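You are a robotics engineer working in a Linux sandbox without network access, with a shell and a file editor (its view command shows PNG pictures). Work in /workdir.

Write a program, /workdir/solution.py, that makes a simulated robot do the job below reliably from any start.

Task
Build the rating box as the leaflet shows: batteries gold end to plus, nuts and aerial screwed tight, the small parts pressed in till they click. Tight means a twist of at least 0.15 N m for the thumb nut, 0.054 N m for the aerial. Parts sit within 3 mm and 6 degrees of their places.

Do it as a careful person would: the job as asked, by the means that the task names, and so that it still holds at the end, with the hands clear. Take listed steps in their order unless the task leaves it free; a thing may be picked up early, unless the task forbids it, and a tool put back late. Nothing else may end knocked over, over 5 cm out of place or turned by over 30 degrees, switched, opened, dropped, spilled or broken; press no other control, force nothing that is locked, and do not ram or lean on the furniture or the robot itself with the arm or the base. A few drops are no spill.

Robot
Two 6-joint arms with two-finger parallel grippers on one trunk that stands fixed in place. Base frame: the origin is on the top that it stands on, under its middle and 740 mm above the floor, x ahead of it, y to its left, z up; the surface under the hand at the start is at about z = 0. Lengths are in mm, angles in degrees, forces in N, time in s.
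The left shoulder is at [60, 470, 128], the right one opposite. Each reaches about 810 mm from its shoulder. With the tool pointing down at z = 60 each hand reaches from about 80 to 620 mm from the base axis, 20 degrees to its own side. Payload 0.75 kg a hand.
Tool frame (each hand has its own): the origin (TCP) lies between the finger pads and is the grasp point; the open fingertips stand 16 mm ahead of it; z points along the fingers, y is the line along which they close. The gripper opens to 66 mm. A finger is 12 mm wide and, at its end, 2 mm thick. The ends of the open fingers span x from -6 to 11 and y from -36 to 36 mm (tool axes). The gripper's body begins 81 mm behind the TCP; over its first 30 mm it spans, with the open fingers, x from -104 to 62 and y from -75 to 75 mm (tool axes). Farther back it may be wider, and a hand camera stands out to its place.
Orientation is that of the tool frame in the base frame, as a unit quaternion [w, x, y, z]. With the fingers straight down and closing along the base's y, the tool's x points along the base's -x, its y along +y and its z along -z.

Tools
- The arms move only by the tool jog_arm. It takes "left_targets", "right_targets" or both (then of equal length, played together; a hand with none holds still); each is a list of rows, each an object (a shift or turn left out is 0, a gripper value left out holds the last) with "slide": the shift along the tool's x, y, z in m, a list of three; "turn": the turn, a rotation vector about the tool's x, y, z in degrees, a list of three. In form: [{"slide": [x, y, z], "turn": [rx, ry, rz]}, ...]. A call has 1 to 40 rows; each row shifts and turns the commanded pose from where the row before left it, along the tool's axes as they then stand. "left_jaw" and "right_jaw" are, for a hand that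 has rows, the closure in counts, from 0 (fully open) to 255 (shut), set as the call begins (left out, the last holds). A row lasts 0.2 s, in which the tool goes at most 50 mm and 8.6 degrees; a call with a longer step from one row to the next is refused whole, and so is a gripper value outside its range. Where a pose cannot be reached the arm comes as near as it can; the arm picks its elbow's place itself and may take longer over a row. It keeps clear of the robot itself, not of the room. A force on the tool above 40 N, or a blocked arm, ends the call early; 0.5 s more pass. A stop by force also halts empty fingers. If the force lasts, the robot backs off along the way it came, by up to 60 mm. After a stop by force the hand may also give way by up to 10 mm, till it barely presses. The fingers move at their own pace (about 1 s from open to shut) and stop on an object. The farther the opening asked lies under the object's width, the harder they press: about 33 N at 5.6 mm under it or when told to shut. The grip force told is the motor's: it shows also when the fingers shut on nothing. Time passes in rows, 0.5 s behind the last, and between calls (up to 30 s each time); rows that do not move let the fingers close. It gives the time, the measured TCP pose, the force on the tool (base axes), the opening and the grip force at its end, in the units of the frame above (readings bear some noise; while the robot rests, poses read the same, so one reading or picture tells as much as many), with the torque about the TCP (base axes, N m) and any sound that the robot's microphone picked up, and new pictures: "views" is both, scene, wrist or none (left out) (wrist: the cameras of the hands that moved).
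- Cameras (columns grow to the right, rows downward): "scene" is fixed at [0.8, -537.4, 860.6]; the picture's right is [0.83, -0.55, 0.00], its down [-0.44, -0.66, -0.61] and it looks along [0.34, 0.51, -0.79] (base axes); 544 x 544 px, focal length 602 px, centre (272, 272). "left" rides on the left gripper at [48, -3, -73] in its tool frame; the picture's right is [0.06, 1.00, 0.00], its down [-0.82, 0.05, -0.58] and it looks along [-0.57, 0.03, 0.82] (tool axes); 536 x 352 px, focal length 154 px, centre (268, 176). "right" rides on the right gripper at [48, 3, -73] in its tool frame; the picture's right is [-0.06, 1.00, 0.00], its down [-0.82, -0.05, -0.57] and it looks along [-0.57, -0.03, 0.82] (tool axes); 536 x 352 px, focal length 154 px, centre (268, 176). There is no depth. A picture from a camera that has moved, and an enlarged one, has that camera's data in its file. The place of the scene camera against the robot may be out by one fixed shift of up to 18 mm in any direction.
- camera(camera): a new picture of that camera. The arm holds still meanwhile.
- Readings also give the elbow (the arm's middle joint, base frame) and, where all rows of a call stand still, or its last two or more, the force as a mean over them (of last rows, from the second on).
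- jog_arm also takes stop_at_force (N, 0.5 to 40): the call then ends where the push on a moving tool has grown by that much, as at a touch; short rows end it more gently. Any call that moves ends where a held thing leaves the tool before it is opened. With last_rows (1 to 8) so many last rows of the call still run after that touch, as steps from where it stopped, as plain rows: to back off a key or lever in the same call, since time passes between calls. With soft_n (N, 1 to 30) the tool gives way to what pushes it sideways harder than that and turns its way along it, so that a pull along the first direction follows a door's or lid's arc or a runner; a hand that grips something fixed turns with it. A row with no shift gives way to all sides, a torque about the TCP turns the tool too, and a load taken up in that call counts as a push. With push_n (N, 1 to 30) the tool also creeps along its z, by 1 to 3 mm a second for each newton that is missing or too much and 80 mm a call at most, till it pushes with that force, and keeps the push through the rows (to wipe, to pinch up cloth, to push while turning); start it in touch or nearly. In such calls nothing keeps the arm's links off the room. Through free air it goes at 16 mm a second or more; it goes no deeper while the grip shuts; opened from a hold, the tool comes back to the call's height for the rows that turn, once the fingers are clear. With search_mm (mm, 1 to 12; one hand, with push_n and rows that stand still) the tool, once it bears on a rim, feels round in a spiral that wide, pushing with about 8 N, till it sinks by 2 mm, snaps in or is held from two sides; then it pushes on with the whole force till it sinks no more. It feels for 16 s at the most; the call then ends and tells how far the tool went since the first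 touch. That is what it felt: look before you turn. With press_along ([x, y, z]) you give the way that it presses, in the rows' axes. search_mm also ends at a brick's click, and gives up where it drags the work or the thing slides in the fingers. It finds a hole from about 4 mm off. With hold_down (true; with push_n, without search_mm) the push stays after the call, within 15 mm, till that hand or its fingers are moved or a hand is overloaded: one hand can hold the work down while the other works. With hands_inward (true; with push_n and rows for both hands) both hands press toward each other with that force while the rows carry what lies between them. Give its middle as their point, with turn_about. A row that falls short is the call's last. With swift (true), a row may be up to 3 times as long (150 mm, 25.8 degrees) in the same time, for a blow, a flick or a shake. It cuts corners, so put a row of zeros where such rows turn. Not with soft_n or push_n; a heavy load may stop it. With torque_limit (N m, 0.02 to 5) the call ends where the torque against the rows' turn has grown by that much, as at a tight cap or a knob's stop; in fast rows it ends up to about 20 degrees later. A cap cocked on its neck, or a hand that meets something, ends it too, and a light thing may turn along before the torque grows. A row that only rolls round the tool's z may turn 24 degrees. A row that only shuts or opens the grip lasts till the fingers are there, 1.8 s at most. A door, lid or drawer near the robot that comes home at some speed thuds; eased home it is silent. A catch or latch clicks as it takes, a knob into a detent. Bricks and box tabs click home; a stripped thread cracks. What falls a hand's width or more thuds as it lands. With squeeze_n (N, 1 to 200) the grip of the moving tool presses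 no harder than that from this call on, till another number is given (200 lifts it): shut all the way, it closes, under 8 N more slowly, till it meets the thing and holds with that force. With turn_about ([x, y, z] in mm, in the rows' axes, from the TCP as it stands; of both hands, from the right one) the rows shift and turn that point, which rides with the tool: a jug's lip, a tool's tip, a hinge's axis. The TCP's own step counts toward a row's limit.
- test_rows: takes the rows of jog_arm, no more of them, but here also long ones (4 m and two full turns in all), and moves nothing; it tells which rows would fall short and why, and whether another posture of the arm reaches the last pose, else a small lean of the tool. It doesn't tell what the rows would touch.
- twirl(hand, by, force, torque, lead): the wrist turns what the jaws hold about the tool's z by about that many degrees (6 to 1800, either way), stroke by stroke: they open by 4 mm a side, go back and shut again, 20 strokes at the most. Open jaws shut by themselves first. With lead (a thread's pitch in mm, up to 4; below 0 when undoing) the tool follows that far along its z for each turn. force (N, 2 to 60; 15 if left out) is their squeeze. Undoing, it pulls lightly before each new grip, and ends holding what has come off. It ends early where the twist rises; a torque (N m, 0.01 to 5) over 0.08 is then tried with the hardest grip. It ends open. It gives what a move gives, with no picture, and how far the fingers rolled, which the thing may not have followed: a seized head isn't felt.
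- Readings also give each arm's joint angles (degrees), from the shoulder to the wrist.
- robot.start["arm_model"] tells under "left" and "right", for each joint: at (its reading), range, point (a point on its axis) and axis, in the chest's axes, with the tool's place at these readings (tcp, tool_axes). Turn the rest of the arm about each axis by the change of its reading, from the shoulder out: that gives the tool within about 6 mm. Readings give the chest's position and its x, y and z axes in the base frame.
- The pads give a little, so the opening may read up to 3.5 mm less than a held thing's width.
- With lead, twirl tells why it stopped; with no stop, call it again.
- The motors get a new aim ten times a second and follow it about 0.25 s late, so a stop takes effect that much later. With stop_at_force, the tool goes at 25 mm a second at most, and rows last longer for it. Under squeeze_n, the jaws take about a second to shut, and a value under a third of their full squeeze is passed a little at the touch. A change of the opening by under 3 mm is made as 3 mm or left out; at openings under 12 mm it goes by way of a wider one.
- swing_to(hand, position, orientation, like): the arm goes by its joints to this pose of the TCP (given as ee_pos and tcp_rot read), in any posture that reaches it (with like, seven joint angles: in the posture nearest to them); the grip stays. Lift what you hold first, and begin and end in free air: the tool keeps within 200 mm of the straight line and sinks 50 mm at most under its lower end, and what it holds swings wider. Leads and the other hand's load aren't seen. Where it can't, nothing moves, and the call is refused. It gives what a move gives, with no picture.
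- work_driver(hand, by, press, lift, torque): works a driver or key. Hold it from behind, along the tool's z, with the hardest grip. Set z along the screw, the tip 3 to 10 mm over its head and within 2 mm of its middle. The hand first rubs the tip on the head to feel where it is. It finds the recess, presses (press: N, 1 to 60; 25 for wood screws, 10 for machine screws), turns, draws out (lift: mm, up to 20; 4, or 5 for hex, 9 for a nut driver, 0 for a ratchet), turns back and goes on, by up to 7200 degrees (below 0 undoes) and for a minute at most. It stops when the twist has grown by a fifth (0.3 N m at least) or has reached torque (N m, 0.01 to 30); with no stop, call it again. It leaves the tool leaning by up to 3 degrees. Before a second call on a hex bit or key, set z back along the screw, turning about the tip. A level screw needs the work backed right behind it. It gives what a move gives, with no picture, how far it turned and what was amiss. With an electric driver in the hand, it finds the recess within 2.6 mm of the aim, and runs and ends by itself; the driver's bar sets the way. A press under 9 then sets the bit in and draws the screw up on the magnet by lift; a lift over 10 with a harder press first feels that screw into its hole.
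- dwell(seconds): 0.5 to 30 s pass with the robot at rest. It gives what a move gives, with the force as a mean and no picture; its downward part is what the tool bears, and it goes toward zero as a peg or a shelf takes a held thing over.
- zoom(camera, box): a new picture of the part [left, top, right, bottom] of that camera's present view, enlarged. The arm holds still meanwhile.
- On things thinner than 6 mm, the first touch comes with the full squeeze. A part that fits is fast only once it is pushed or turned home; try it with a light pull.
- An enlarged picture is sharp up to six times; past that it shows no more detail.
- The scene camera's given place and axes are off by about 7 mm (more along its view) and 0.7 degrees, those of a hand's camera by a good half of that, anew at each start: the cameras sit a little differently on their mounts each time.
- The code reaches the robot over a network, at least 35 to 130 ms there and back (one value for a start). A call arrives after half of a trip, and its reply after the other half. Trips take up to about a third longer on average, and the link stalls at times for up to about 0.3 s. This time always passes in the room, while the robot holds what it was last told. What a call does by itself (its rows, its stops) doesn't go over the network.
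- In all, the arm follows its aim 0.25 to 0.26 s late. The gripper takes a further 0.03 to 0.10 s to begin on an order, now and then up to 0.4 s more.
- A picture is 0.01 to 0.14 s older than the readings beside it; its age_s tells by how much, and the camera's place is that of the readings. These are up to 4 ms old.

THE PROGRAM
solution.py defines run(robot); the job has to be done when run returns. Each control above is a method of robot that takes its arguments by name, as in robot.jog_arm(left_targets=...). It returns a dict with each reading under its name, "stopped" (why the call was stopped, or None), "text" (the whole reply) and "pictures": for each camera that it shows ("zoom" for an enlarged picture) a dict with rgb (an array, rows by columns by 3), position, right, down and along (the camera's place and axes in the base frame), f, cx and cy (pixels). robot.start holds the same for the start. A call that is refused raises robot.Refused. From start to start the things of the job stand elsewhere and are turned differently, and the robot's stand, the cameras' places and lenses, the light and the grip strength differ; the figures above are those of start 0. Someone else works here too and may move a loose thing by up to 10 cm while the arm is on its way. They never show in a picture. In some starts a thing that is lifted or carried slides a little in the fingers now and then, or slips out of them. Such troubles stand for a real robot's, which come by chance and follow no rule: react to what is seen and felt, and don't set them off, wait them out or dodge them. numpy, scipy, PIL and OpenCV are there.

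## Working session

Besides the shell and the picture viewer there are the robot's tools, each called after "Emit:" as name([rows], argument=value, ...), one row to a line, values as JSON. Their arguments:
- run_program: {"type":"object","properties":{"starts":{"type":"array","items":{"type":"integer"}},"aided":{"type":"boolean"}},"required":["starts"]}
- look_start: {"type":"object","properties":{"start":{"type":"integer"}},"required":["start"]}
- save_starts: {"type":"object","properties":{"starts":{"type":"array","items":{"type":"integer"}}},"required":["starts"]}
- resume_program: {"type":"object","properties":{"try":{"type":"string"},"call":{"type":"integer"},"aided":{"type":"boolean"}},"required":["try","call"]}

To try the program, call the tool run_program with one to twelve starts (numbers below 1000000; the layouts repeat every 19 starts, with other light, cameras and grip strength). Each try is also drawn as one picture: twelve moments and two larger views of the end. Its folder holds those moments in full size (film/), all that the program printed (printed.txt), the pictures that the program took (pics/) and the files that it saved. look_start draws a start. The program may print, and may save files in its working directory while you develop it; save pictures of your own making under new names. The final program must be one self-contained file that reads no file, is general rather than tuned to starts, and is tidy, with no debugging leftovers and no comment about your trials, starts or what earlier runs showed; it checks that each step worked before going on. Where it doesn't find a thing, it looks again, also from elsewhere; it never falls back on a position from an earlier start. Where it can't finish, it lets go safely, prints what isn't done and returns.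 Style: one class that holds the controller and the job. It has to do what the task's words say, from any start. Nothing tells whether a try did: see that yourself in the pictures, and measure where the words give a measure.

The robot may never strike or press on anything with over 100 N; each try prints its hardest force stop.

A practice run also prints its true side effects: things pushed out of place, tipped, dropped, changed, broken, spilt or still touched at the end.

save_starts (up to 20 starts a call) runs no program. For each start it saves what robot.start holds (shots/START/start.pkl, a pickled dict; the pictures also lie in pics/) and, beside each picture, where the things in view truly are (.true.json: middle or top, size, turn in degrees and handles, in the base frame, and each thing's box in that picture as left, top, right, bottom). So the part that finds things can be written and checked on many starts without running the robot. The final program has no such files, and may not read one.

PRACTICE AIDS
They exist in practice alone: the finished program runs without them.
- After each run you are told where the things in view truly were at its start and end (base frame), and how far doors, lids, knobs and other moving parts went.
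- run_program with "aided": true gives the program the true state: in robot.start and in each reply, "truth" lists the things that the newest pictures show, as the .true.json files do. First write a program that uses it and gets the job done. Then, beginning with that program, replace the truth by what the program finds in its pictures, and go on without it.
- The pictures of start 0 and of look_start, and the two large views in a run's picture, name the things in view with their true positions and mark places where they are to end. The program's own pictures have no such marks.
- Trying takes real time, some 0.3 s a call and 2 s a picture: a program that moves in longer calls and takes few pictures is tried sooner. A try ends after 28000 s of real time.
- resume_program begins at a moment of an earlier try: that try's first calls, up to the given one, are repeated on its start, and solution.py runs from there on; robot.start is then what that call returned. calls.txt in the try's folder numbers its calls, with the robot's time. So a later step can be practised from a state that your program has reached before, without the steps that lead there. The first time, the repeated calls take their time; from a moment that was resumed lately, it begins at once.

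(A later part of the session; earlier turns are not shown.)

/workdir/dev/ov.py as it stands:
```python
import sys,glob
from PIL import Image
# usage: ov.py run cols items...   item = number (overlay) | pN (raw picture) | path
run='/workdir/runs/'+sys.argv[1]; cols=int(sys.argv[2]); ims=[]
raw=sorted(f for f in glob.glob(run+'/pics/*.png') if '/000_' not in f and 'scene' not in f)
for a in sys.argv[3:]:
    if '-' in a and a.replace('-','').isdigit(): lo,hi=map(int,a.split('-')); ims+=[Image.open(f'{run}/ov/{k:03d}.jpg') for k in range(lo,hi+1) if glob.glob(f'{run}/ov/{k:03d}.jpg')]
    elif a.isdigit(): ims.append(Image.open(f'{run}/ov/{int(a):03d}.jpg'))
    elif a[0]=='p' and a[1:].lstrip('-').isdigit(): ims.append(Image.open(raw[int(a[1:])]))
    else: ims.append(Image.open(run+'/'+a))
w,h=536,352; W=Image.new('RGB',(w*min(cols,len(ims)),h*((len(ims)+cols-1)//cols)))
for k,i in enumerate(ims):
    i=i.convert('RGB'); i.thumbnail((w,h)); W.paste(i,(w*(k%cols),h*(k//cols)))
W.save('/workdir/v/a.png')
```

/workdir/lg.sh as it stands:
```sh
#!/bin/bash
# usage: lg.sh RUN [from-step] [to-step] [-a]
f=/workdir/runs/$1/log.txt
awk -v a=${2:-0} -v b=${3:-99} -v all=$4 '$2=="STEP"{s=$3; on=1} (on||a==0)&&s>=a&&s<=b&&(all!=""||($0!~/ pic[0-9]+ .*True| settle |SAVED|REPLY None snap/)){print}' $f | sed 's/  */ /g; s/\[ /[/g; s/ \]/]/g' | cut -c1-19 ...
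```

```bash
cd /workdir; ./lg.sh 057_start60 2 2 -a | head -50 | cut -c1-170; cat src/g_plan.py; sed -n 243,345p src/b_shapes.py
```

```text
89 STEP 2 board
89 PLAN board left cost 2.1 final True from [189. 338. 18.] to [329. 23. 20.] pitch 0 0s
91 pic29 chassis True score 0.87 share 0.93 moved [-1. 0.5 0.1 -0.1 -0. 0.1]
92 settle 1 [2.2 -1.7 1.1] [-0.5 -0.4 0.1]
93 pic30 chassis True score 0.86 share 0.94 moved [-0.5 -0.2 -0.1 -0.1 -0.2 0.]
95 settle 2 [-1.2 -1.2 1.] [-0.1 0.1 -0.1]
96 pic31 chassis True score 0.88 share 0.94 moved [0.1 -0.1 0.1 -0.1 -0.1 0.]
99 pic32 board True score 0.94 share 0.98 moved [2.4 0.3 0.1 0.3 -0.3 -0.4]
101 settle 2 [-0.5 0.1 -0.5] [0.1 -0. 0.2]
102 pic33 board True score 0.96 share 0.97 moved [0.2 -0. -0.1 0.1 -0.1 0.]
105 settle 3 [0. 0.2 -0.8] [0.2 0.2 0.1]
107 CLASP board True open 41.0 pad [3.3 -0. 11.]
110 pic34 board True score 0.90 share 0.91 moved [0. -0.1 -0.1 0.2 -0.3 0.1]
110 pic34 chassis True score 0.84 share 0.85 moved [-0.5 0.4 2.8 0. 0. 0.1]
111 settle 1 [1.9 -1.1 0.6] [-0.2 -0.1 -0.2]
112 pic35 board True score 0.88 share 0.92 moved [0. -0. 0.1 0. 0. 0.]
112 pic35 chassis True score 0.63 share 0.95 moved [0.1 -1.3 -0.1 -0.3 -0. 0.1]
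113 settle 1 [-0.2 -0.4 0.8] [-0.1 -0.2 0.1]
113 HOVER off [0.5 -0.3 10.2] lean 0.2 pad [3.1 0. 11.] q [59. 38. 68. -1. 76. -28.] truetilt [1]
114 PUSH 5 off [1.1 0.5 7.9] lean 0.3 F [1. -0.9 3.4] open 41.0 
115 pic36 board True score 0.89 share 0.91 moved [0. 0. 0. 0.7 0.1 0.]
115 pic36 chassis True score 0.79 share 0.85 moved [1.9 1.4 5. 0.7 -0. -0.2]
115 GAUGE [2.1 -1.1 3.6] lean 0 pic 36 true [(31.0, 1)]
116 REPLY stopped in row 2 (left hand): it sank and bears again, or is held from two sides; the commanded pose is now the measured one None 
116 PUSH 8 search off [-0.8 0.2 0.3] lean 0.4 F [0.6 -0.8 3.] open 41.0 since the first touch: [-0.2, 1.8, -7.3]
117 pic37 board True score 0.87 share 0.91 moved [0. 0. 0.2 0.9 -0.2 0.1]
117 pic37 chassis True score 0.87 share 0.50 moved [1.4 0.4 4.1 0.2 -0.2 -0.1]
117 GAUGE [-0.6 -1.1 -3.3] lean 1 pic 37 true [(24.0, 0)]
120 pic38 board True score 0.89 share 0.92 moved [0. 0. 0.2 0.9 -0.3 0.1]
120 pic38 chassis True score 0.69 share 0.96 moved [-0.2 -0.4 -0. -0.1 0. 0.1]
124 settle 4 [-0.3 0. -0.3] [-0.2 -0.1 -0.1]
124 HOVER off [-0.9 0.3 9.2] lean 0.2 pad [3.1 0. 10.8] q [59. 38. 70. 0. 74. -29.] truetilt [1]
125 PUSH 5 off [-0.9 0.3 0.9] lean 0.2 F [-1.1 1. 7.] open 41.0 
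126 pic39 board True score 0.89 share 0.91 moved [-0. 0. 0.1 1. -0.1 0.]
126 pic39 chassis True score 0.68 share 0.50 moved [1.6 -1.1 4.6 -0.1 -0.5 -0.]
126 GAUGE [-2.1 -1.1 -3.6] lean 1 pic 39 true [(24.0, 1)]
127 PUSH 8 search off [-0.3 0.2 0.2] lean 0.3 F [-3.4 5.5 8.9] open 41.0 since the first touch: [-0.1, -0.2, -0.8]
128 pic40 board True score 0.89 share 0.94 moved [0. 0. 0.5 0.9 -0.4 0.]
128 pic40 chassis True score 0.79 share 0.49 moved [1.5 1.7 4.1 -0.1 -0. 0.]
128 GAUGE [1.4 -1.3 -3.5] lean 1 pic 40 true [(24.0, 0)]
131 pic41 board True score 0.88 share 0.92 moved [0. 0. 0.5 0.6 -0.4 0.]
131 pic41 chassis True score 0.65 share 0.95 moved [0.1 -0.5 -0. -0.1 -0. 0.1]
133 settle 2 [0.4 0.3 1.4] [0. -0.1 -0.1]
133 HOVER off [0.6 1.4 10.9] lean 0.1 pad [3.1 0. 10.2] q [59. 38. 69. 1. 74. -29.] truetilt [1]
134 PUSH 5 off [0.7 1.3 7.5] lean 0.1 F [-1. 0.4 4.2] open 41.0 
135 pic42 board True score 0.90 share 0.92 moved [0. 0.1 0.2 0.7 -0.1 0.]
135 pic42 chassis True score 0.75 share 0.92 moved [-0. -0.2 0.2 -0.1 -0. 0.]
135 GAUGE [0.5 1.3 7.4] lean 1 pic 42 true [(31.0, 1)]
136 REPLY stopped in row 2 (left hand): it sank and bears again, or is held from two sides; the commanded pose is now the measured one None 
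136 PUSH 8 search off [-1.8 -0.3 0.4] lean 0.4 F [-0.9 1.2 0.1] open 41.0 since the first touch: [-1.9, 2.4, -7.0]

    # ------------------------------------------------------------ choosing how to carry a thing

    def strain(self, hand, tool, room, body):
        """How awkward a tool pose and the way down to it are; infinite if they cannot be had."""
        if abs(tool[2, 1]) > 0.15 or tool[2, 2] > -0.5:
            return math.inf
        postures = [joints_at(hand, shifted(tool, *-self.arms[hand].errors[18:] + (0, 0, lift))) for lift in (0, STANDOFF + 10)]
        if any(q is None for q in postures):
            return math.inf
        slack = np.minimum(postures - JOINT_LOW * (1, 1, 1, 1, 0, 1), JOINT_HIGH - postures).min(0) - (5, 3, 4, 10, 18, 12)
        cloud = carry(tool, body[0])
        gap = clearance(room, cloud, body[1])
        if slack.min() < 0 or gap < 0:
            return math.inf
        lean = math.degrees(math.acos(min(-tool[2, 2], 1)))
        tight = np.square(ramp(slack, np.array([20, 10, 30, 40, 25, 40]), 0)) @ (1, 1, 5, 1, 1, 1)
        grazing = self.clutter[cells_of(cloud[(cloud[:, 2] < 30) & (body[0][:, 2] < -40)])].any()
        return (lean / 25) ** 2 + tight + 12 / (2 + gap) + 15 * grazing + 0.001 * abs(postures[0][5]) + 0.004 * abs(postures[0][3])

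    def takes(self, thing, placed, room):
        """The best way to take a thing that lies in this pose, for each hand and grip."""
        bodies, best = {}, {}
        for name, drawback, spun, tool in grips_of(thing.kind, placed):
            grip = inverse(spun) @ tool
            if name not in bodies:
                bodies[name] = self.body(width_of(thing.kind, grip) + JAW_SLACK)
            palm = bodies[name][0][bodies[name][0][:, 2] < -50]
            for hand in SIDE:
                failures = sum(hand == tried and np.vdot(tool[:3, :3], turned) > 2.9 for tried, turned in thing.attempts)
                cost = drawback + failures ** 2 + self.strain(hand, tool, room, bodies[name])
                if cost < best.get((hand, name), (math.inf,))[0] and distance_to(thing.shape, carry(grip, palm)).min() > 8:
                    best[hand, name] = (cost, hand, spun, grip)
        return sorted(best.values(), key=lambda take: take[0])

    def placing(self, thing, hand, grip, target, room):
        """How awkward it is to bring a thing that is held so to a target, and the best pose for it there."""
        body = self.body(width_of(thing.kind, grip) + JAW_SLACK / 2)
        return cheapest((self.strain(hand, goal @ grip, room, body), goal) for goal in variants(thing.kind, target))

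    def stopovers(self, thing, seat, room):
        """Poses on free table at which a thing might be put down on its way."""
        here = self.where(thing)
        spots = np.mgrid[90:531:10, -400:401:10, 0:1].reshape(3, -1).T
        hands = [min(SHOULDER.values(), key=lambda shoulder: norm(shoulder - each[:3, 3])) for each in (here, seat)]
        reach = np.array([np.linalg.norm((spots - shoulder)[:, :2], axis=1) for shoulder in hands])
        effort = (np.abs(reach - 380) ** 3).sum(0) + 1000 * np.linalg.norm(spots - here[:3, 3], axis=1)
        margin = 8 if thing.kind == "hood" else 24
        low, high = bounds(thing.shape)
        footprint = np.mgrid[tuple(slice(one - margin, two + margin, 9j if two - one < 99 else 50j) for one, two in zip(low, high))]
        taken = self.clutter | (room[2] > 0)
        found = []
        for rest in safe_rests(thing.kind, thing.lay if self.holder(thing) else here):
            covered = 4 * np.unique(np.rint(carry(rest, footprint.reshape(3, -1).T)[:, :2] / 4), axis=0)
            free = ~taken[cells_of(spots[:, None, :2] + covered)].any(1)
            chosen = []
            for index in np.flatnonzero(free)[np.argsort(effort[free])]:
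                if all(norm(spots[index] - spots[other]) > 30 + 5 * len(chosen) for other in chosen):
                    chosen.append(index)
                    if len(chosen) == (14 if stands(thing.kind, rest) else 3 if thing is self.hood else 7):
                        break
            found += [pose(*spots[index]) @ rest for index in chosen]
        return found + [thing.lay] * (thing is self.board and bool(self.holder(thing)))

    def plan(self, thing, seat):
        """The next move on the easiest way to a thing's seat. A move with no goal passes the thing to the other hand."""
        room, here = self.room(but=(thing,)), self.where(thing)
        stops = functools.cache(lambda: self.stopovers(thing, seat, room))
        ways = {}

        def from_hand(hand, grip, spare):
            """The cost, the next goal and whether that is the seat, with so many stopovers to spare."""
            key = hand, spare, (grip.round(1) + 0.0).tobytes()
            if key not in ways:
                cost, goal = self.placing(thing, hand, grip, seat, room)
                best = math.inf if thing.kind in THREADS and grip[2, 2] > -0.995 else cost, goal, True
                if thing.kind in PASSABLE and grip[2, 2] > 0.8:
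                    cost = 10 * (1 - grip[2, 2]) + from_hand(OTHER[hand], upright_grip(thing.kind), spare)[0]
                    best = cheapest([best, (STOPOVER_COST + cost, None, False)])
                for index, stop in enumerate(stops() if spare else ()):
                    cost, goal = self.placing(thing, hand, grip, stop, room)
                    if STOPOVER_COST + cost < best[0]:
                        best = cheapest([best, (STOPOVER_COST + cost + from_stop(index, spare - 1), goal, False)])
                ways[key] = best
            return ways[key]

        @functools.cache
        def from_stop(index, spare):
            return first_move(self.takes(thing, stops()[index], room), spare).cost

        def first_move(takes, spare):
            best = SimpleNamespace(cost=math.inf)
            for cost, hand, spun, grip in takes:
                if cost < best.cost:
                    onward, goal, final = from_hand(hand, grip, spare)
                    if cost + onward < best.cost:
                        best = SimpleNamespace(cost=cost + onward, hand=hand, start=spun, grip=grip, goal=goal, final=final)
            return best

        takes = [(0.0, thing.parent, here, inverse(thing.pose))] if self.holder(thing) else self.takes(thing, here, room)
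        for spare, limit in enumerate((8, 25, math.inf)):
            move = first_move(takes, spare)
            if move.cost < limit:
                return move
        raise RuntimeError(f"no hand can bring the {thing.kind} to its place")

    def meeting(self, giver, held, grips):
        """A pose in mid-air for a thing held so, and the one of these grips for the other hand, with both cameras looking down."""
        def merit(choice):
            tools = {giver: choice[0] @ held, OTHER[giver]: choice[0] @ choice[1]}
            postures = [joints_at(hand, tool) for hand, tool in tools.items()]
            if any(q is None for q in postures):
                return -math.inf
            slack = np.minimum(postures - JOINT_LOW * (1, 1, 1, 1, 0, 1), JOINT_HIGH - postures) * (1, 1, 1, 0.5, 1, 0.5)
            return slack.min() + 5 * sum(tool[2, 0] for tool in tools.values())

        places = [pose(x, 0, 230, rx=90 * SIDE[giver]) @ pose(rz=roll) for x in (250, 270, 290) for roll in range(0, 360, 15)]
        return max(((placed, grip) for placed in places for grip in grips), key=merit)


def variants(kind, placed):
    """The poses that are as good as this one."""
    return [placed @ pose(rz=spin) for spin in range(0, 360, 15 if kind in ROUND else 180 if kind == "radio" else 360)]


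def stands(kind, placed):
    """Whether it is a round thing with its axis upright."""
    return kind in ROUND and abs(placed[2, 2]) > 0.95


def grips_of(kind, placed):
    """Ways to hold a thing that lies in this pose: a name for the grip, its drawback, the thing's pose spun to suit it, the tool's pose."""
    height, pad = HOLDS[kind]
    point = carry(placed, (0, 0, height))
    standing = stands(kind, placed)
    if kind == "board" and point[2] < 4:  # too thin to be taken by its edges off the table
        point, pad = carry(placed, (RADIO_SOCKET, 0, 5.2)), (3, 0, 14)
    elif kind in ROUND and kind != "battery" and not standing:
        pad = (3, 0, 12)
    if kind in ROUND:
        across = np.cross(placed[:3, 2], (0, 0, 1))
    else:
        across = placed[:3, int(kind != "radio" or abs(placed[2, 1]) < abs(placed[2, 0]) + 0.2)]
    along = math.degrees(math.atan2(across[1], across[0])) + 90
    for turn in range(0, 360, 15 if standing else 180 if kind in ("hood", "board", "aerial") else 90):
        crosswise = turn % 180 == 90 and not standing
        yaw = turn if standing else along + turn
        closing = placed[:3, :3].T @ rotation((0, 0, yaw - 90 * crosswise))[:, 1]
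        spun = placed @ pose(rz=math.degrees(math.atan2(-closing[0], closing[1]))) if kind in ROUND else placed
        at = middle_of(SHAPES[kind], placed) if crosswise else point
        back = np.maximum(pad, (0, 0, FINGERTIP + 2.5 - at[2]))
        for pitch in PITCHES:
            yield (pitch, standing or yaw), 12.0 * crosswise, spun, pointing_down(*at, yaw, pitch) @ pose(*-back)
    if kind == "board" and placed[2, 2] > 0.9:  # where room is short, by the round socket from any side
        for yaw, pitch in itertools.product(range(0, 360, 30), (0, -10, 10)):
            tool = pointing_down(*carry(placed, (BUZZER_SOCKET, 0, 5.5)), along + yaw, pitch) @ pose(-3, 0, -14)
            yield (pitch, yaw, "socket"), 5.0, placed, tool


def upright_grip(kind):
    """The tool's pose in the frame of a standing thing that it holds from straight above."""
    height, pad = HOLDS[kind]
    return pointing_down(0, 0, height) @ pose(*np.negative(pad))


def span_of(kind, grip):
    """Where along the closing axis the two fingers meet a thing with this grip, the tool's pose in the thing's frame."""
    face, wide = np.mgrid[-1:9.1:1, 0:1, -16:14.1:2].reshape(3, -1).T, FULL_OPENING / 2
    depths = [first_hit(SHAPES[kind], carry(grip, face + (0, wide * side, 0)), np.tile(-side * grip[:3, 1], (len(face), 1)))[0].min()
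              for side in (-1, 1)]
    return (wide - np.minimum(depths, wide)) * (-1, 1)


def width_of(kind, grip):
    return np.ptp(span_of(kind, grip))


def resting(kind, turn):
    """The pose of a thing that is turned so and touches the table."""
    points = np.vstack([rim_points(solid, solid.high[2]) for solid in SHAPES[kind]])
    return shifted(turn, *-middle_of(SHAPES[kind], turn)[:2], -carry(turn, points)[:, 2].min())


def laid_out(kind):
    return [LAID_OUT.get(kind, pose())]


def any_rest(kind):
    """All the ways in which a thing may lie: as it was laid out, or on a side of its hull that is under its middle."""
    if kind in ("chassis", "hood"):
        return [pose()]
    shape = SHAPES[kind]
    volumes = [np.prod(solid.high - solid.low) for solid in shape]
    middle = np.average([(solid.low + solid.high) / 2 for solid in shape], 0, volumes)
    leans = np.radians(np.arange(181))
    rests = laid_out(kind) + [resting(kind, pose(rx=130))] * (kind == "lens")
    for axis in (0, 1) if kind == "radio" else (0,):
        points = np.vstack([corners(solid.low, solid.high) for solid in shape]) - middle
        heights = (np.outer(np.sin(leans), points[:, axis]) - np.outer(np.cos(leans), points[:, 2])).max(1)
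        padded = np.pad(heights, 1, "reflect")
        for lean in np.flatnonzero((heights < padded[:-2]) & (heights <= padded[2:])):
            rest = resting(kind, pose(rx=lean) if axis else pose(ry=lean))
            if all(abs(rest[2, 2] - other[2, 2]) + abs(rest[2, 0] - other[2, 0]) + abs(rest[2, 3] - other[2, 3]) / 30 > 0.15 for other in rests):
                rests.append(rest)
    return rests


def safe_rests(kind, lay):
    """The ways in which a thing may be put down: as it is fitted, on its head, or as it last lay."""
    turns = [pose(ry=90)] if kind == "battery" else [] if kind == "lens" else [pose(rz=heading(lay))]
    if kind in PASSABLE:
        turns.append(pose(rx=180))
    if all(abs(lay[2, :3] @ turn[2, :3]) < 0.9 for turn in turns) and kind != "battery":
        turns.append(lay)
    step = 6 if kind == "hood" else 30
    return [pose(rz=yaw) @ resting(kind, turn) for turn in turns for yaw in range(0, 360, 360 if stands(kind, turn) else step)]


def on_table(kind, shift, turn):
    """How far the pose of a thing on the table may be out, given that for its place and heading."""
    lean = 0.7 if kind in ("battery", "aerial") else 0.05
```

```bash
cd /workdir && ./lg.sh 057_start60 2 2 -a | sed -n 51,110p | grep -v "no hand\|SAVED" | cut -c1-200; python dev/ov.py 057_start60 3 36 37 39 43 46 47 48 50 52
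```

```text
137 pic43 board True score 0.89 share 0.95 moved [-0. 0.1 0.3 1.1 -0.1 0.]
137 pic43 chassis True score 0.85 share 0.52 moved [1.4 0.9 4. 0. -0. -0.]
137 GAUGE [-1. -1.8 -3.3] lean 1 pic 43 true [(24.0, 0)]
140 pic44 board True score 0.90 share 0.91 moved [0. 0.1 0.3 1. -0.1 0.]
140 pic44 chassis True score 0.75 share 0.97 moved [0.1 -0.3 -0. -0.1 -0. 0.]
145 settle 5 [0.2 0.4 -0.1] [-0.3 -0.1 0.]
145 HOVER off [-0.2 0.2 9.4] lean 0.3 pad [3.2 0. 10.] q [58. 37. 71. 2. 72. -30.] truetilt [1]
146 PUSH 5 off [-0.7 0.6 6.7] lean 0.2 F [-0.9 3. 5.9] open 41.0 
147 pic45 board True score 0.90 share 0.95 moved [-0. 0.1 0.1 1. 0.1 0.]
147 pic45 chassis True score 0.74 share 0.98 moved [0. -0.1 0. -0.1 -0. 0.]
147 GAUGE [-0.8 0.6 6.8] lean 1 pic 45 true [(30.0, 1)]
148 REPLY stopped in row 2 (left hand): it sank and bears again, or is held from two sides; the commanded pose is now the measured one None 
148 PUSH 8 search off [-1.4 0.1 0.6] lean 0.5 F [0.1 0.4 0.4] open 41.0 since the first touch: [-0.6, 0.9, -6.2]
149 pic46 board True score 0.90 share 0.93 moved [0. 0.1 0.2 1.1 0. -0.]
149 pic46 chassis True score 0.86 share 0.52 moved [1.6 1.6 4. -0. 0.2 -0.]
149 GAUGE [0. -1.5 -3.2] lean 1 pic 46 true [(24.0, 1)]
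152 pic47 board True score 0.90 share 0.94 moved [-0. 0.1 0.2 1.1 0. -0.]
152 pic47 chassis True score 0.72 share 0.97 moved [0. -0.2 -0. -0.1 -0. 0.]
153 REPLY stopped in row 5 (left hand): the held thing left the tool; the commanded pose is now the measured one None 
153 SETBACK RuntimeError: the board slipped out of the fingers ['hover', 'settle', 'drift', 'send', 'take_in']
156 pic48 chassis True score 0.72 share 0.76 moved [1.9 3.2 -0. 0.5 -0.2 -0.1]
159 pic49 chassis True score 0.67 share 0.75 moved [0.2 2.5 1.4 0.3 0.1 0.]
162 pic50 chassis True score 0.69 share 0.69 moved [-0.3 -0.8 0.3 -0.1 0.1 0.1]
162 pic50 hood True score 0.84 share 0.96 moved [-3.4 -1.7 -1. -0.1 0.1 -0.]
162 SIGHTED [48, 49, 50] [(0.78, 180, [330, 18, 10]), (0.76, 0, [328, 19, 10]), (0.71, 180, [335, 14, 10]), (0.7, 0, [333, 10, 10])]
162 pic48 board True score 0.68 share 0.99 moved [0.7 0.7 0.2 -0.4 -0.3 -0.4]
162 pic49 board True score 0.73 share 0.99 moved [-1.7 4.4 1.2 1.7 -0.9 0.3]
162 pic50 board True score 0.70 share 0.99 moved [0.9 -1.9 0.7 -0.6 -0.7 0.2]
167 EXAMINE [51, 52] [(0.87, 180, [325, 12, 10]), (0.86, 180, [332, 20, 10]), (0.69, 180, [357, 62, 4]), (0.66, 0, [324, 18, 10])]
167 pic51 board True score 0.71 share 1.00 moved [0. 0. 0. -0. -0. -0.]
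167 pic52 board True score 0.60 share 0.91 moved [5.1 0.5 2.4 2.7 0.2 -0.7]
168 FOUND board ([328.0, 11.0, 10.0], 178) pics 48-52 true ['([316.0, 25.0, 31.0], 13)']
170 END 2 fitted, setbacks 13 pics 52 wall 614 robot 325 cpu 80
171 FINAL chassis [315.0, 88.0] -88.0 | nut [218. -13. 9.] yaw 136 tilt 0 | battery [-44. -0. 21.] yaw 1 tilt 12 | battery [-107. -1. 21.] yaw 1 tilt 11 | board [63. -1. 31.] yaw 2 tilt 13
```

View /workdir/v/a.png

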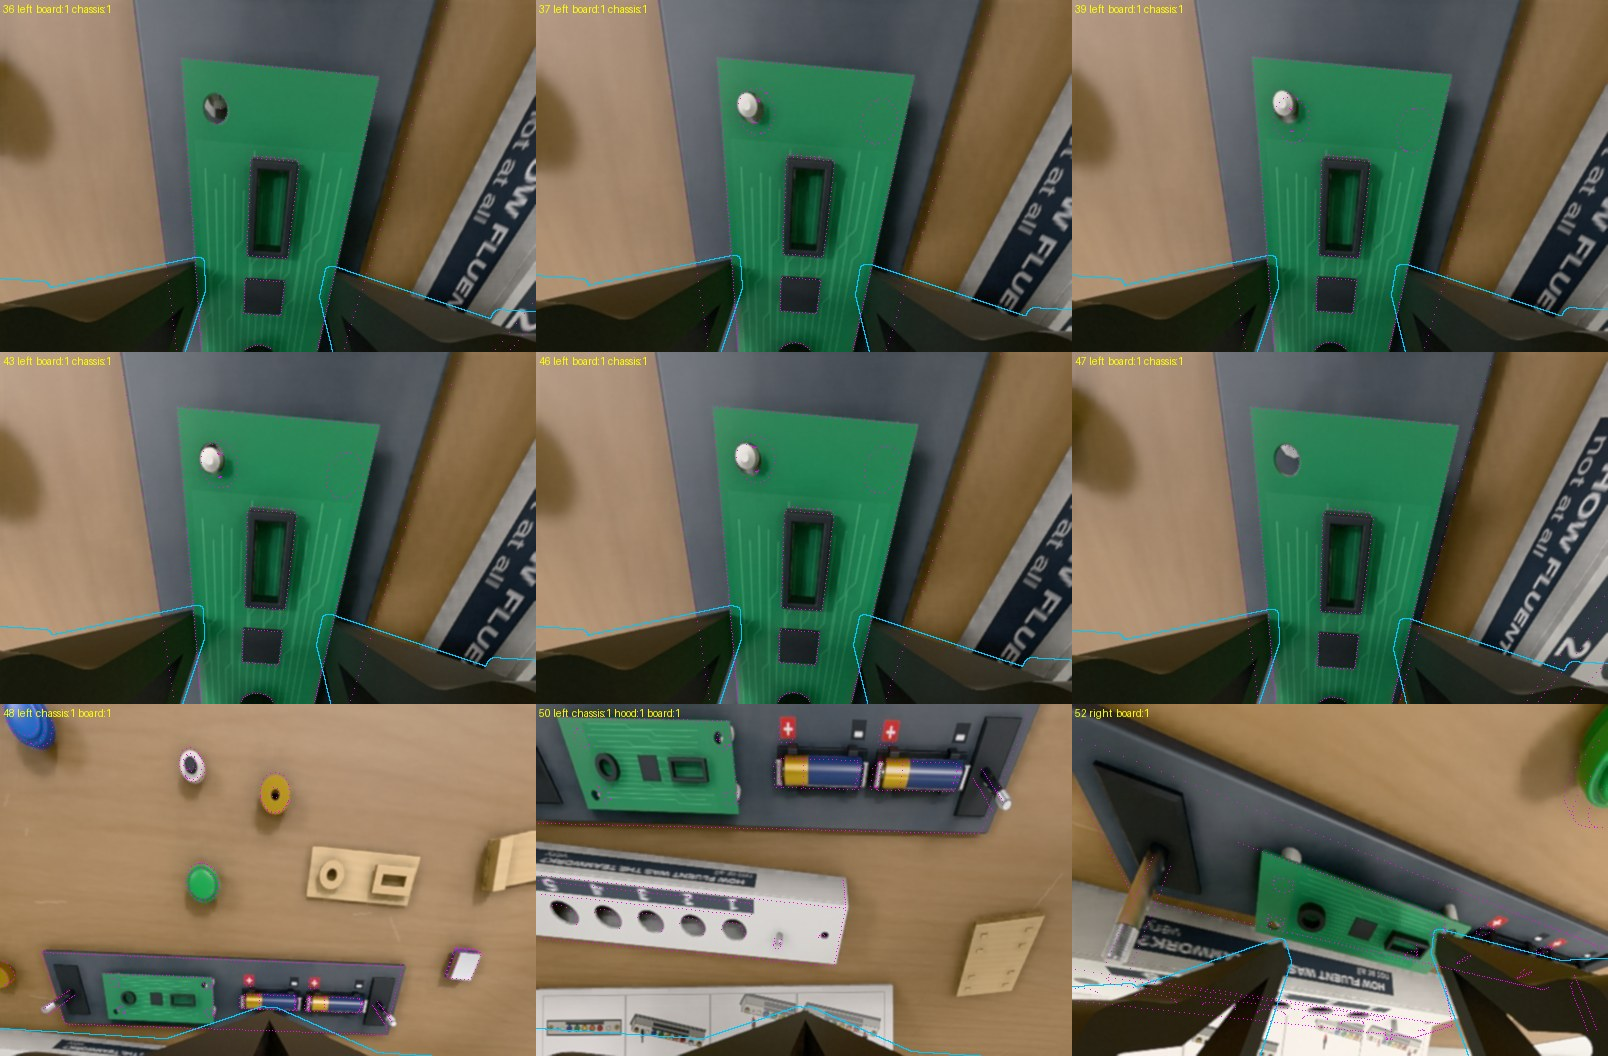

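```bash
cd /workdir && cat src/f_survey.py; grep -h GAUGE runs/05[0127]*/log.txt | awk '{gsub(/[][]/," "); if ($5<-2.2) print}' | wc -l; for d in runs/05[0127]*; do awk -v d=$d '$2=="STEP"{k=$4} $2=="GAUGE"{l=$0; gsub(/[][]/," ",l); split(l,a," "); if (a[5]<-2.4) print d,k,$0}' $d/log.txt; done | cut -c6-130
```

```text
    # ------------------------------------------------------------ looking round

    def shoot(self, hand, box=None):
        reply = self.robot.zoom(camera=hand, box=box) if box else self.robot.camera(camera=hand)
        return self.develop(hand, next(iter(reply["pictures"].values())))

    def look_at(self, hand, points, margin=8.0, zoom=3.0):
        """An enlarged picture that holds these points with so many mm round them."""
        arm = self.arms[hand]
        whole = SimpleNamespace(camera=self.where(arm.camera), focus=arm.focus, centre=arm.size / 2)
        pixels = np.clip(project(whole, np.vstack([points + shift for shift in corners((-margin,) * 3, (margin,) * 3)])), 0, arm.size)
        size = arm.size * np.clip((np.ptp(pixels, axis=0) / arm.size).max(), 1 / zoom, 1)
        corner = np.clip((pixels.min(0) + pixels.max(0) - size) / 2, 0, arm.size - size)
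        return self.shoot(hand, np.rint([*corner, *(corner + size)]).astype(int).tolist())

    def calibrate(self, hand):
        """Measures where the hand's camera sits, over a plain part of the table."""
        arm = self.arms[hand]
        for x, y, yaw in ((200, 400, 0), (300, 420, -60), (280, 280, 50)):
            self.travel(hand, pointing_down(x, SIDE[hand] * y, 260, SIDE[hand] * yaw))
            pictures = []
            for opening in (10, FULL_OPENING):
                self.set_jaws(hand, opening, rest=3)
                pictures.append((self.shoot(hand, FINGER_BOX), arm.opening))
            arm.camera.pose = arm.given_mount
            if self.measure_mount(pictures):
                arm.red_gain = red_gain(pictures[1][0].rgb[:150, 130:-130])
                return
        raise RuntimeError(f"the {hand} camera does not show the fingers clearly")

    def overview(self, hand, x, y, yaw, pitch):
        """Takes a picture from high up and measures the large things in it."""
        self.travel(hand, pointing_down(x, SIDE[hand] * y, 270, SIDE[hand] * yaw, pitch))
        picture = self.shoot(hand, OVERVIEW_BOX)
        if self.box_adrift:
            before = self.snapshot()
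            self.loosen(self.chassis, (45, 45, 0, 0, 0, 10))
            if self.track(picture, self.hood if self.hood.fitted else self.chassis, 0.7):
                self.box_adrift = False
            else:
                self.restore(before)
            return picture
        for thing in (self.chassis, self.hood):
            if thing.pose is None:
                found = self.spot(picture, thing, laid_out(thing.kind), self.open_table(picture))
                if found and found[0][0] > 0.76:
                    self.put(thing, None, found[0][1], on_table(thing.kind, 30, 5))
            if thing.pose is not None and not self.holder(thing):
                self.track(picture, thing)
        return picture

    def recalled(self, pictures):
        """Goes through earlier pictures, with the estimate put back to the posture in which each was taken."""
        for picture in pictures:
            arm = self.arms[picture.hand]
            now, arm.q = arm.q, picture.q
            self.rattle(picture.hand, 0)
            picture.camera = self.where(arm.camera)
            yield picture
            arm.q = now
            self.rattle(picture.hand, 0)

    def sightings(self, pictures, wanted, astray, tries):
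        """Where the pictures, taken together, show the wanted things: (score, kind, pose), the best first."""
        seen = []
        for picture in self.recalled(pictures):
            picture.levels = self.levels(picture)[:None if astray else 1]
            for kind, thing in {thing.kind: thing for thing in wanted}.items():
                for level, (height, allowed) in enumerate(picture.levels):
                    rests = any_rest(kind) if astray else laid_out(kind)
                    rests = [shifted(resting(kind, rest), z=height) for rest in rests] if level else rests
                    seen += [SimpleNamespace(kind=kind, score=score, pose=placed, centre=middle_of(thing.shape, placed), level=level, picture=picture)
                             for score, placed in self.spot(picture, thing, rests, allowed, tries)]
        ranked = []
        for one in seen:
            alike = [other for other in seen if other.kind == one.kind and norm(other.centre - one.centre) < 24
                     and norm(other.pose[2] - one.pose[2]) < 0.1]
            scores = []
            for picture in pictures:
                allowed = picture.levels[one.level][1]
                rows, columns, inside = pixel_at(allowed, project(picture, one.centre + corners((-12, -12, 0), (12, 12, 0))))
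                near = [other.score for other in alike if other.picture is picture]
                if near or (inside & allowed[rows, columns]).all():
                    scores.append(max(near, default=0.55))
            doubts = sum(norm(one.centre - decoy) < 20 for thing in wanted for decoy in thing.decoys)
            ranked.append((0.5 * one.score + 0.5 * np.mean(scores) - 0.05 * doubts, one.kind, one.pose))
        return sorted(ranked, key=lambda each: -each[0])

    def sort_out(self, pictures, wanted, astray=False, tries=1, near=None):
        """Gives each wanted thing the free place at which the pictures show it best. Gives whether one could be measured there."""
        for score, kind, placed in self.sightings(pictures, wanted, astray, tries):
            thing = next((each for each in wanted if each.kind == kind and each.pose is None), None)
            centre = middle_of(SHAPES[kind], placed)
            taken = any(distance_to(other.shape, carry(inverse(self.where(other)), centre[None]))[0]
                        < (16 if not astray else 3 if other.kind in LARGE else 10) for other in self.known())
            if thing is not None and score > 0.7 and not taken and (near is None or norm(centre - near) < 45):
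                self.put(thing, None, placed, (8, 8, 0.7, 1.5, 1.5, 5) if astray else on_table(kind, 8, 5))
        return any([self.track(picture, thing, 0.7) for picture in self.recalled(pictures) for thing in wanted if thing.pose is not None])

    def map_table(self, pictures):
        """Notes where the table is not plain, and finds the leaflet by the part of it that it covers."""
        points = grid_points()
        plain, bare, paper = np.zeros((3, *GRID_SIZE), bool)
        for picture in self.recalled(pictures):
            allowed = self.open_table(picture)
            rough = cv2.morphologyEx(np.log(picture.rgb.mean(2) + 10), cv2.MORPH_GRADIENT, np.ones((5, 5))) > 0.14
            rows, columns, inside = pixel_at(allowed, project(picture, points))
            wood, pale = (inside & (allowed & (picture.colours[COLOURS.index(name)] > 0.3))[rows, columns] for name in ("wood", "pale"))
            plain |= widened((~wood | rough[rows, columns]).astype(np.uint8), 6) == 0
            bare |= wood & ~pale
            paper |= pale
        self.clutter = ~plain
        foot = leaflet_foot(np.where(bare, -1.0, paper))
        if foot is not None:
            self.fixtures.append((SHAPES["leaflet"], foot @ pose(ry=-LEAFLET_LEAN)))

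    def survey(self):
        """Finds all the things on the table."""
        pictures = []
        mapped = False
        for views in VIEWS:
            for hand in SIDE:
                pictures += [self.overview(hand, *view) for view in views]
                self.park(hand)
            if self.chassis.pose is None or self.hood.pose is None:
                continue
            if not mapped:
                self.map_table(pictures)
                mapped = True
            self.sort_out(pictures, [thing for thing in self.things if thing.pose is None])
            if len(self.known()) == len(self.things):
                break
        if not mapped:
            raise RuntimeError("the chassis or the hood is nowhere to be seen")
        for thing in self.known():
            if thing.kind not in ON_HOLDERS:
                self.clutter &= widened(height_map([(thing.shape, thing.pose)]), 24 if thing is self.hood else 16) == 0

    def lose(self, thing):
        """Forgets where a thing is, but for the place at which to begin looking for it."""
        thing.last_place = self.where(thing)[:3, 3]
        for arm in self.arms.values():
            if arm.load is thing:
                arm.load = None
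        thing.parent = thing.pose = None

    def examine(self, thing):
        """Finds out how a thing lies, from near by and from two sides. Gives whether it is there at all."""
        centre = middle_of(thing.shape, thing.pose)
        room, body = self.room(), self.body(FULL_OPENING)
        views = [(hand, pitch, pointing_down(*centre, yaw, pitch) @ pose(x=-12, z=-60))
                 for hand in SIDE for yaw in range(0, 360, 30) for pitch in PITCHES]
        pictures = []
        for wanted in (0, -32):
            cost, hand, tool = cheapest((self.strain(hand, tool, room, body) + abs(pitch - wanted) / 4, hand, tool) for hand, pitch, tool in views)
            if math.isfinite(cost):
                self.park(OTHER[hand])
                self.travel(hand, tool, opening=FULL_OPENING)
                pictures.append(self.look_at(hand, centre[None], 15 + np.ptp(bounds(thing.shape), axis=0).max() / 2))
        self.lose(thing)
        if self.sort_out(pictures, [thing], True, 8, centre):
            return True
        thing.pose = None
        thing.decoys.append(centre)
        return False

    def find(self, thing):
        """Looks for a thing all over the table and the box, first where it last was."""
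        def distance(choice):
            hand, (x, y, yaw, pitch) = choice
            middle = carry(pointing_down(x, SIDE[hand] * y, 0, SIDE[hand] * yaw), (5 * pitch - 30, 0, 0))
            return norm((middle - thing.last_place)[:2]) + abs(yaw)

        pictures = []
        for hand, view in sorted(((hand, view) for hand in SIDE for views in VIEWS for view in views), key=distance):
            self.park(OTHER[hand])
            pictures.append(self.overview(hand, *view))
            if thing.kind in ("chassis", "hood"):
                if thing.pose is not None and not self.box_adrift:
                    return
            elif len(pictures) % 3 == 0:
                self.sort_out(pictures[-6:], [thing], True)
                if thing.pose is not None and self.examine(thing):
                    return
        thing.decoys = []
        raise RuntimeError(f"the {thing.kind} is nowhere to be seen")
14
051_start15 nut 872 GAUGE [ 7.4  8.9 -7.1] pic 284 true [(63.0, 66)]
051_start15 nut 882 GAUGE [-6.8 -9.3 -5.1] pic 286 true [(66.0, 101)]
051_start15 nut 901 GAUGE [ -1.4   1.9 -14.8] pic 290 true []
051_start16 radio 185 GAUGE [ 4.1  0.2 -3.8] pic 51 true [(34.0, 14)]
051_start16 radio 194 GAUGE [ 1.3  0.2 -3.5] pic 53 true [(35.0, 17)]
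051_start16 radio 198 GAUGE [ 0.8  0.2 -3. ] pic 54 true [(35.0, 17)]
052_start20 lens 697 GAUGE [-4.5  0.3 -3.4] lean 0 pic 125 true [(59.0, 2)]
052_start21 lens 652 GAUGE [-2.4 -0.6 -3.6] lean 0 pic 120 true [(59.0, 2)]
057_start60 board 117 GAUGE [-0.6 -1.1 -3.3] lean 1 pic 37 true [(24.0, 0)]
057_start60 board 126 GAUGE [-2.1 -1.1 -3.6] lean 1 pic 39 true [(24.0, 1)]
057_start60 board 128 GAUGE [ 1.4 -1.3 -3.5] lean 1 pic 40 true [(24.0, 0)]
057_start60 board 137 GAUGE [-1.  -1.8 -3.3] lean 1 pic 43 true [(24.0, 0)]
057_start60 board 149 GAUGE [ 0.  -1.5 -3.2] lean 1 pic 46 true [(24.0, 1)]
```

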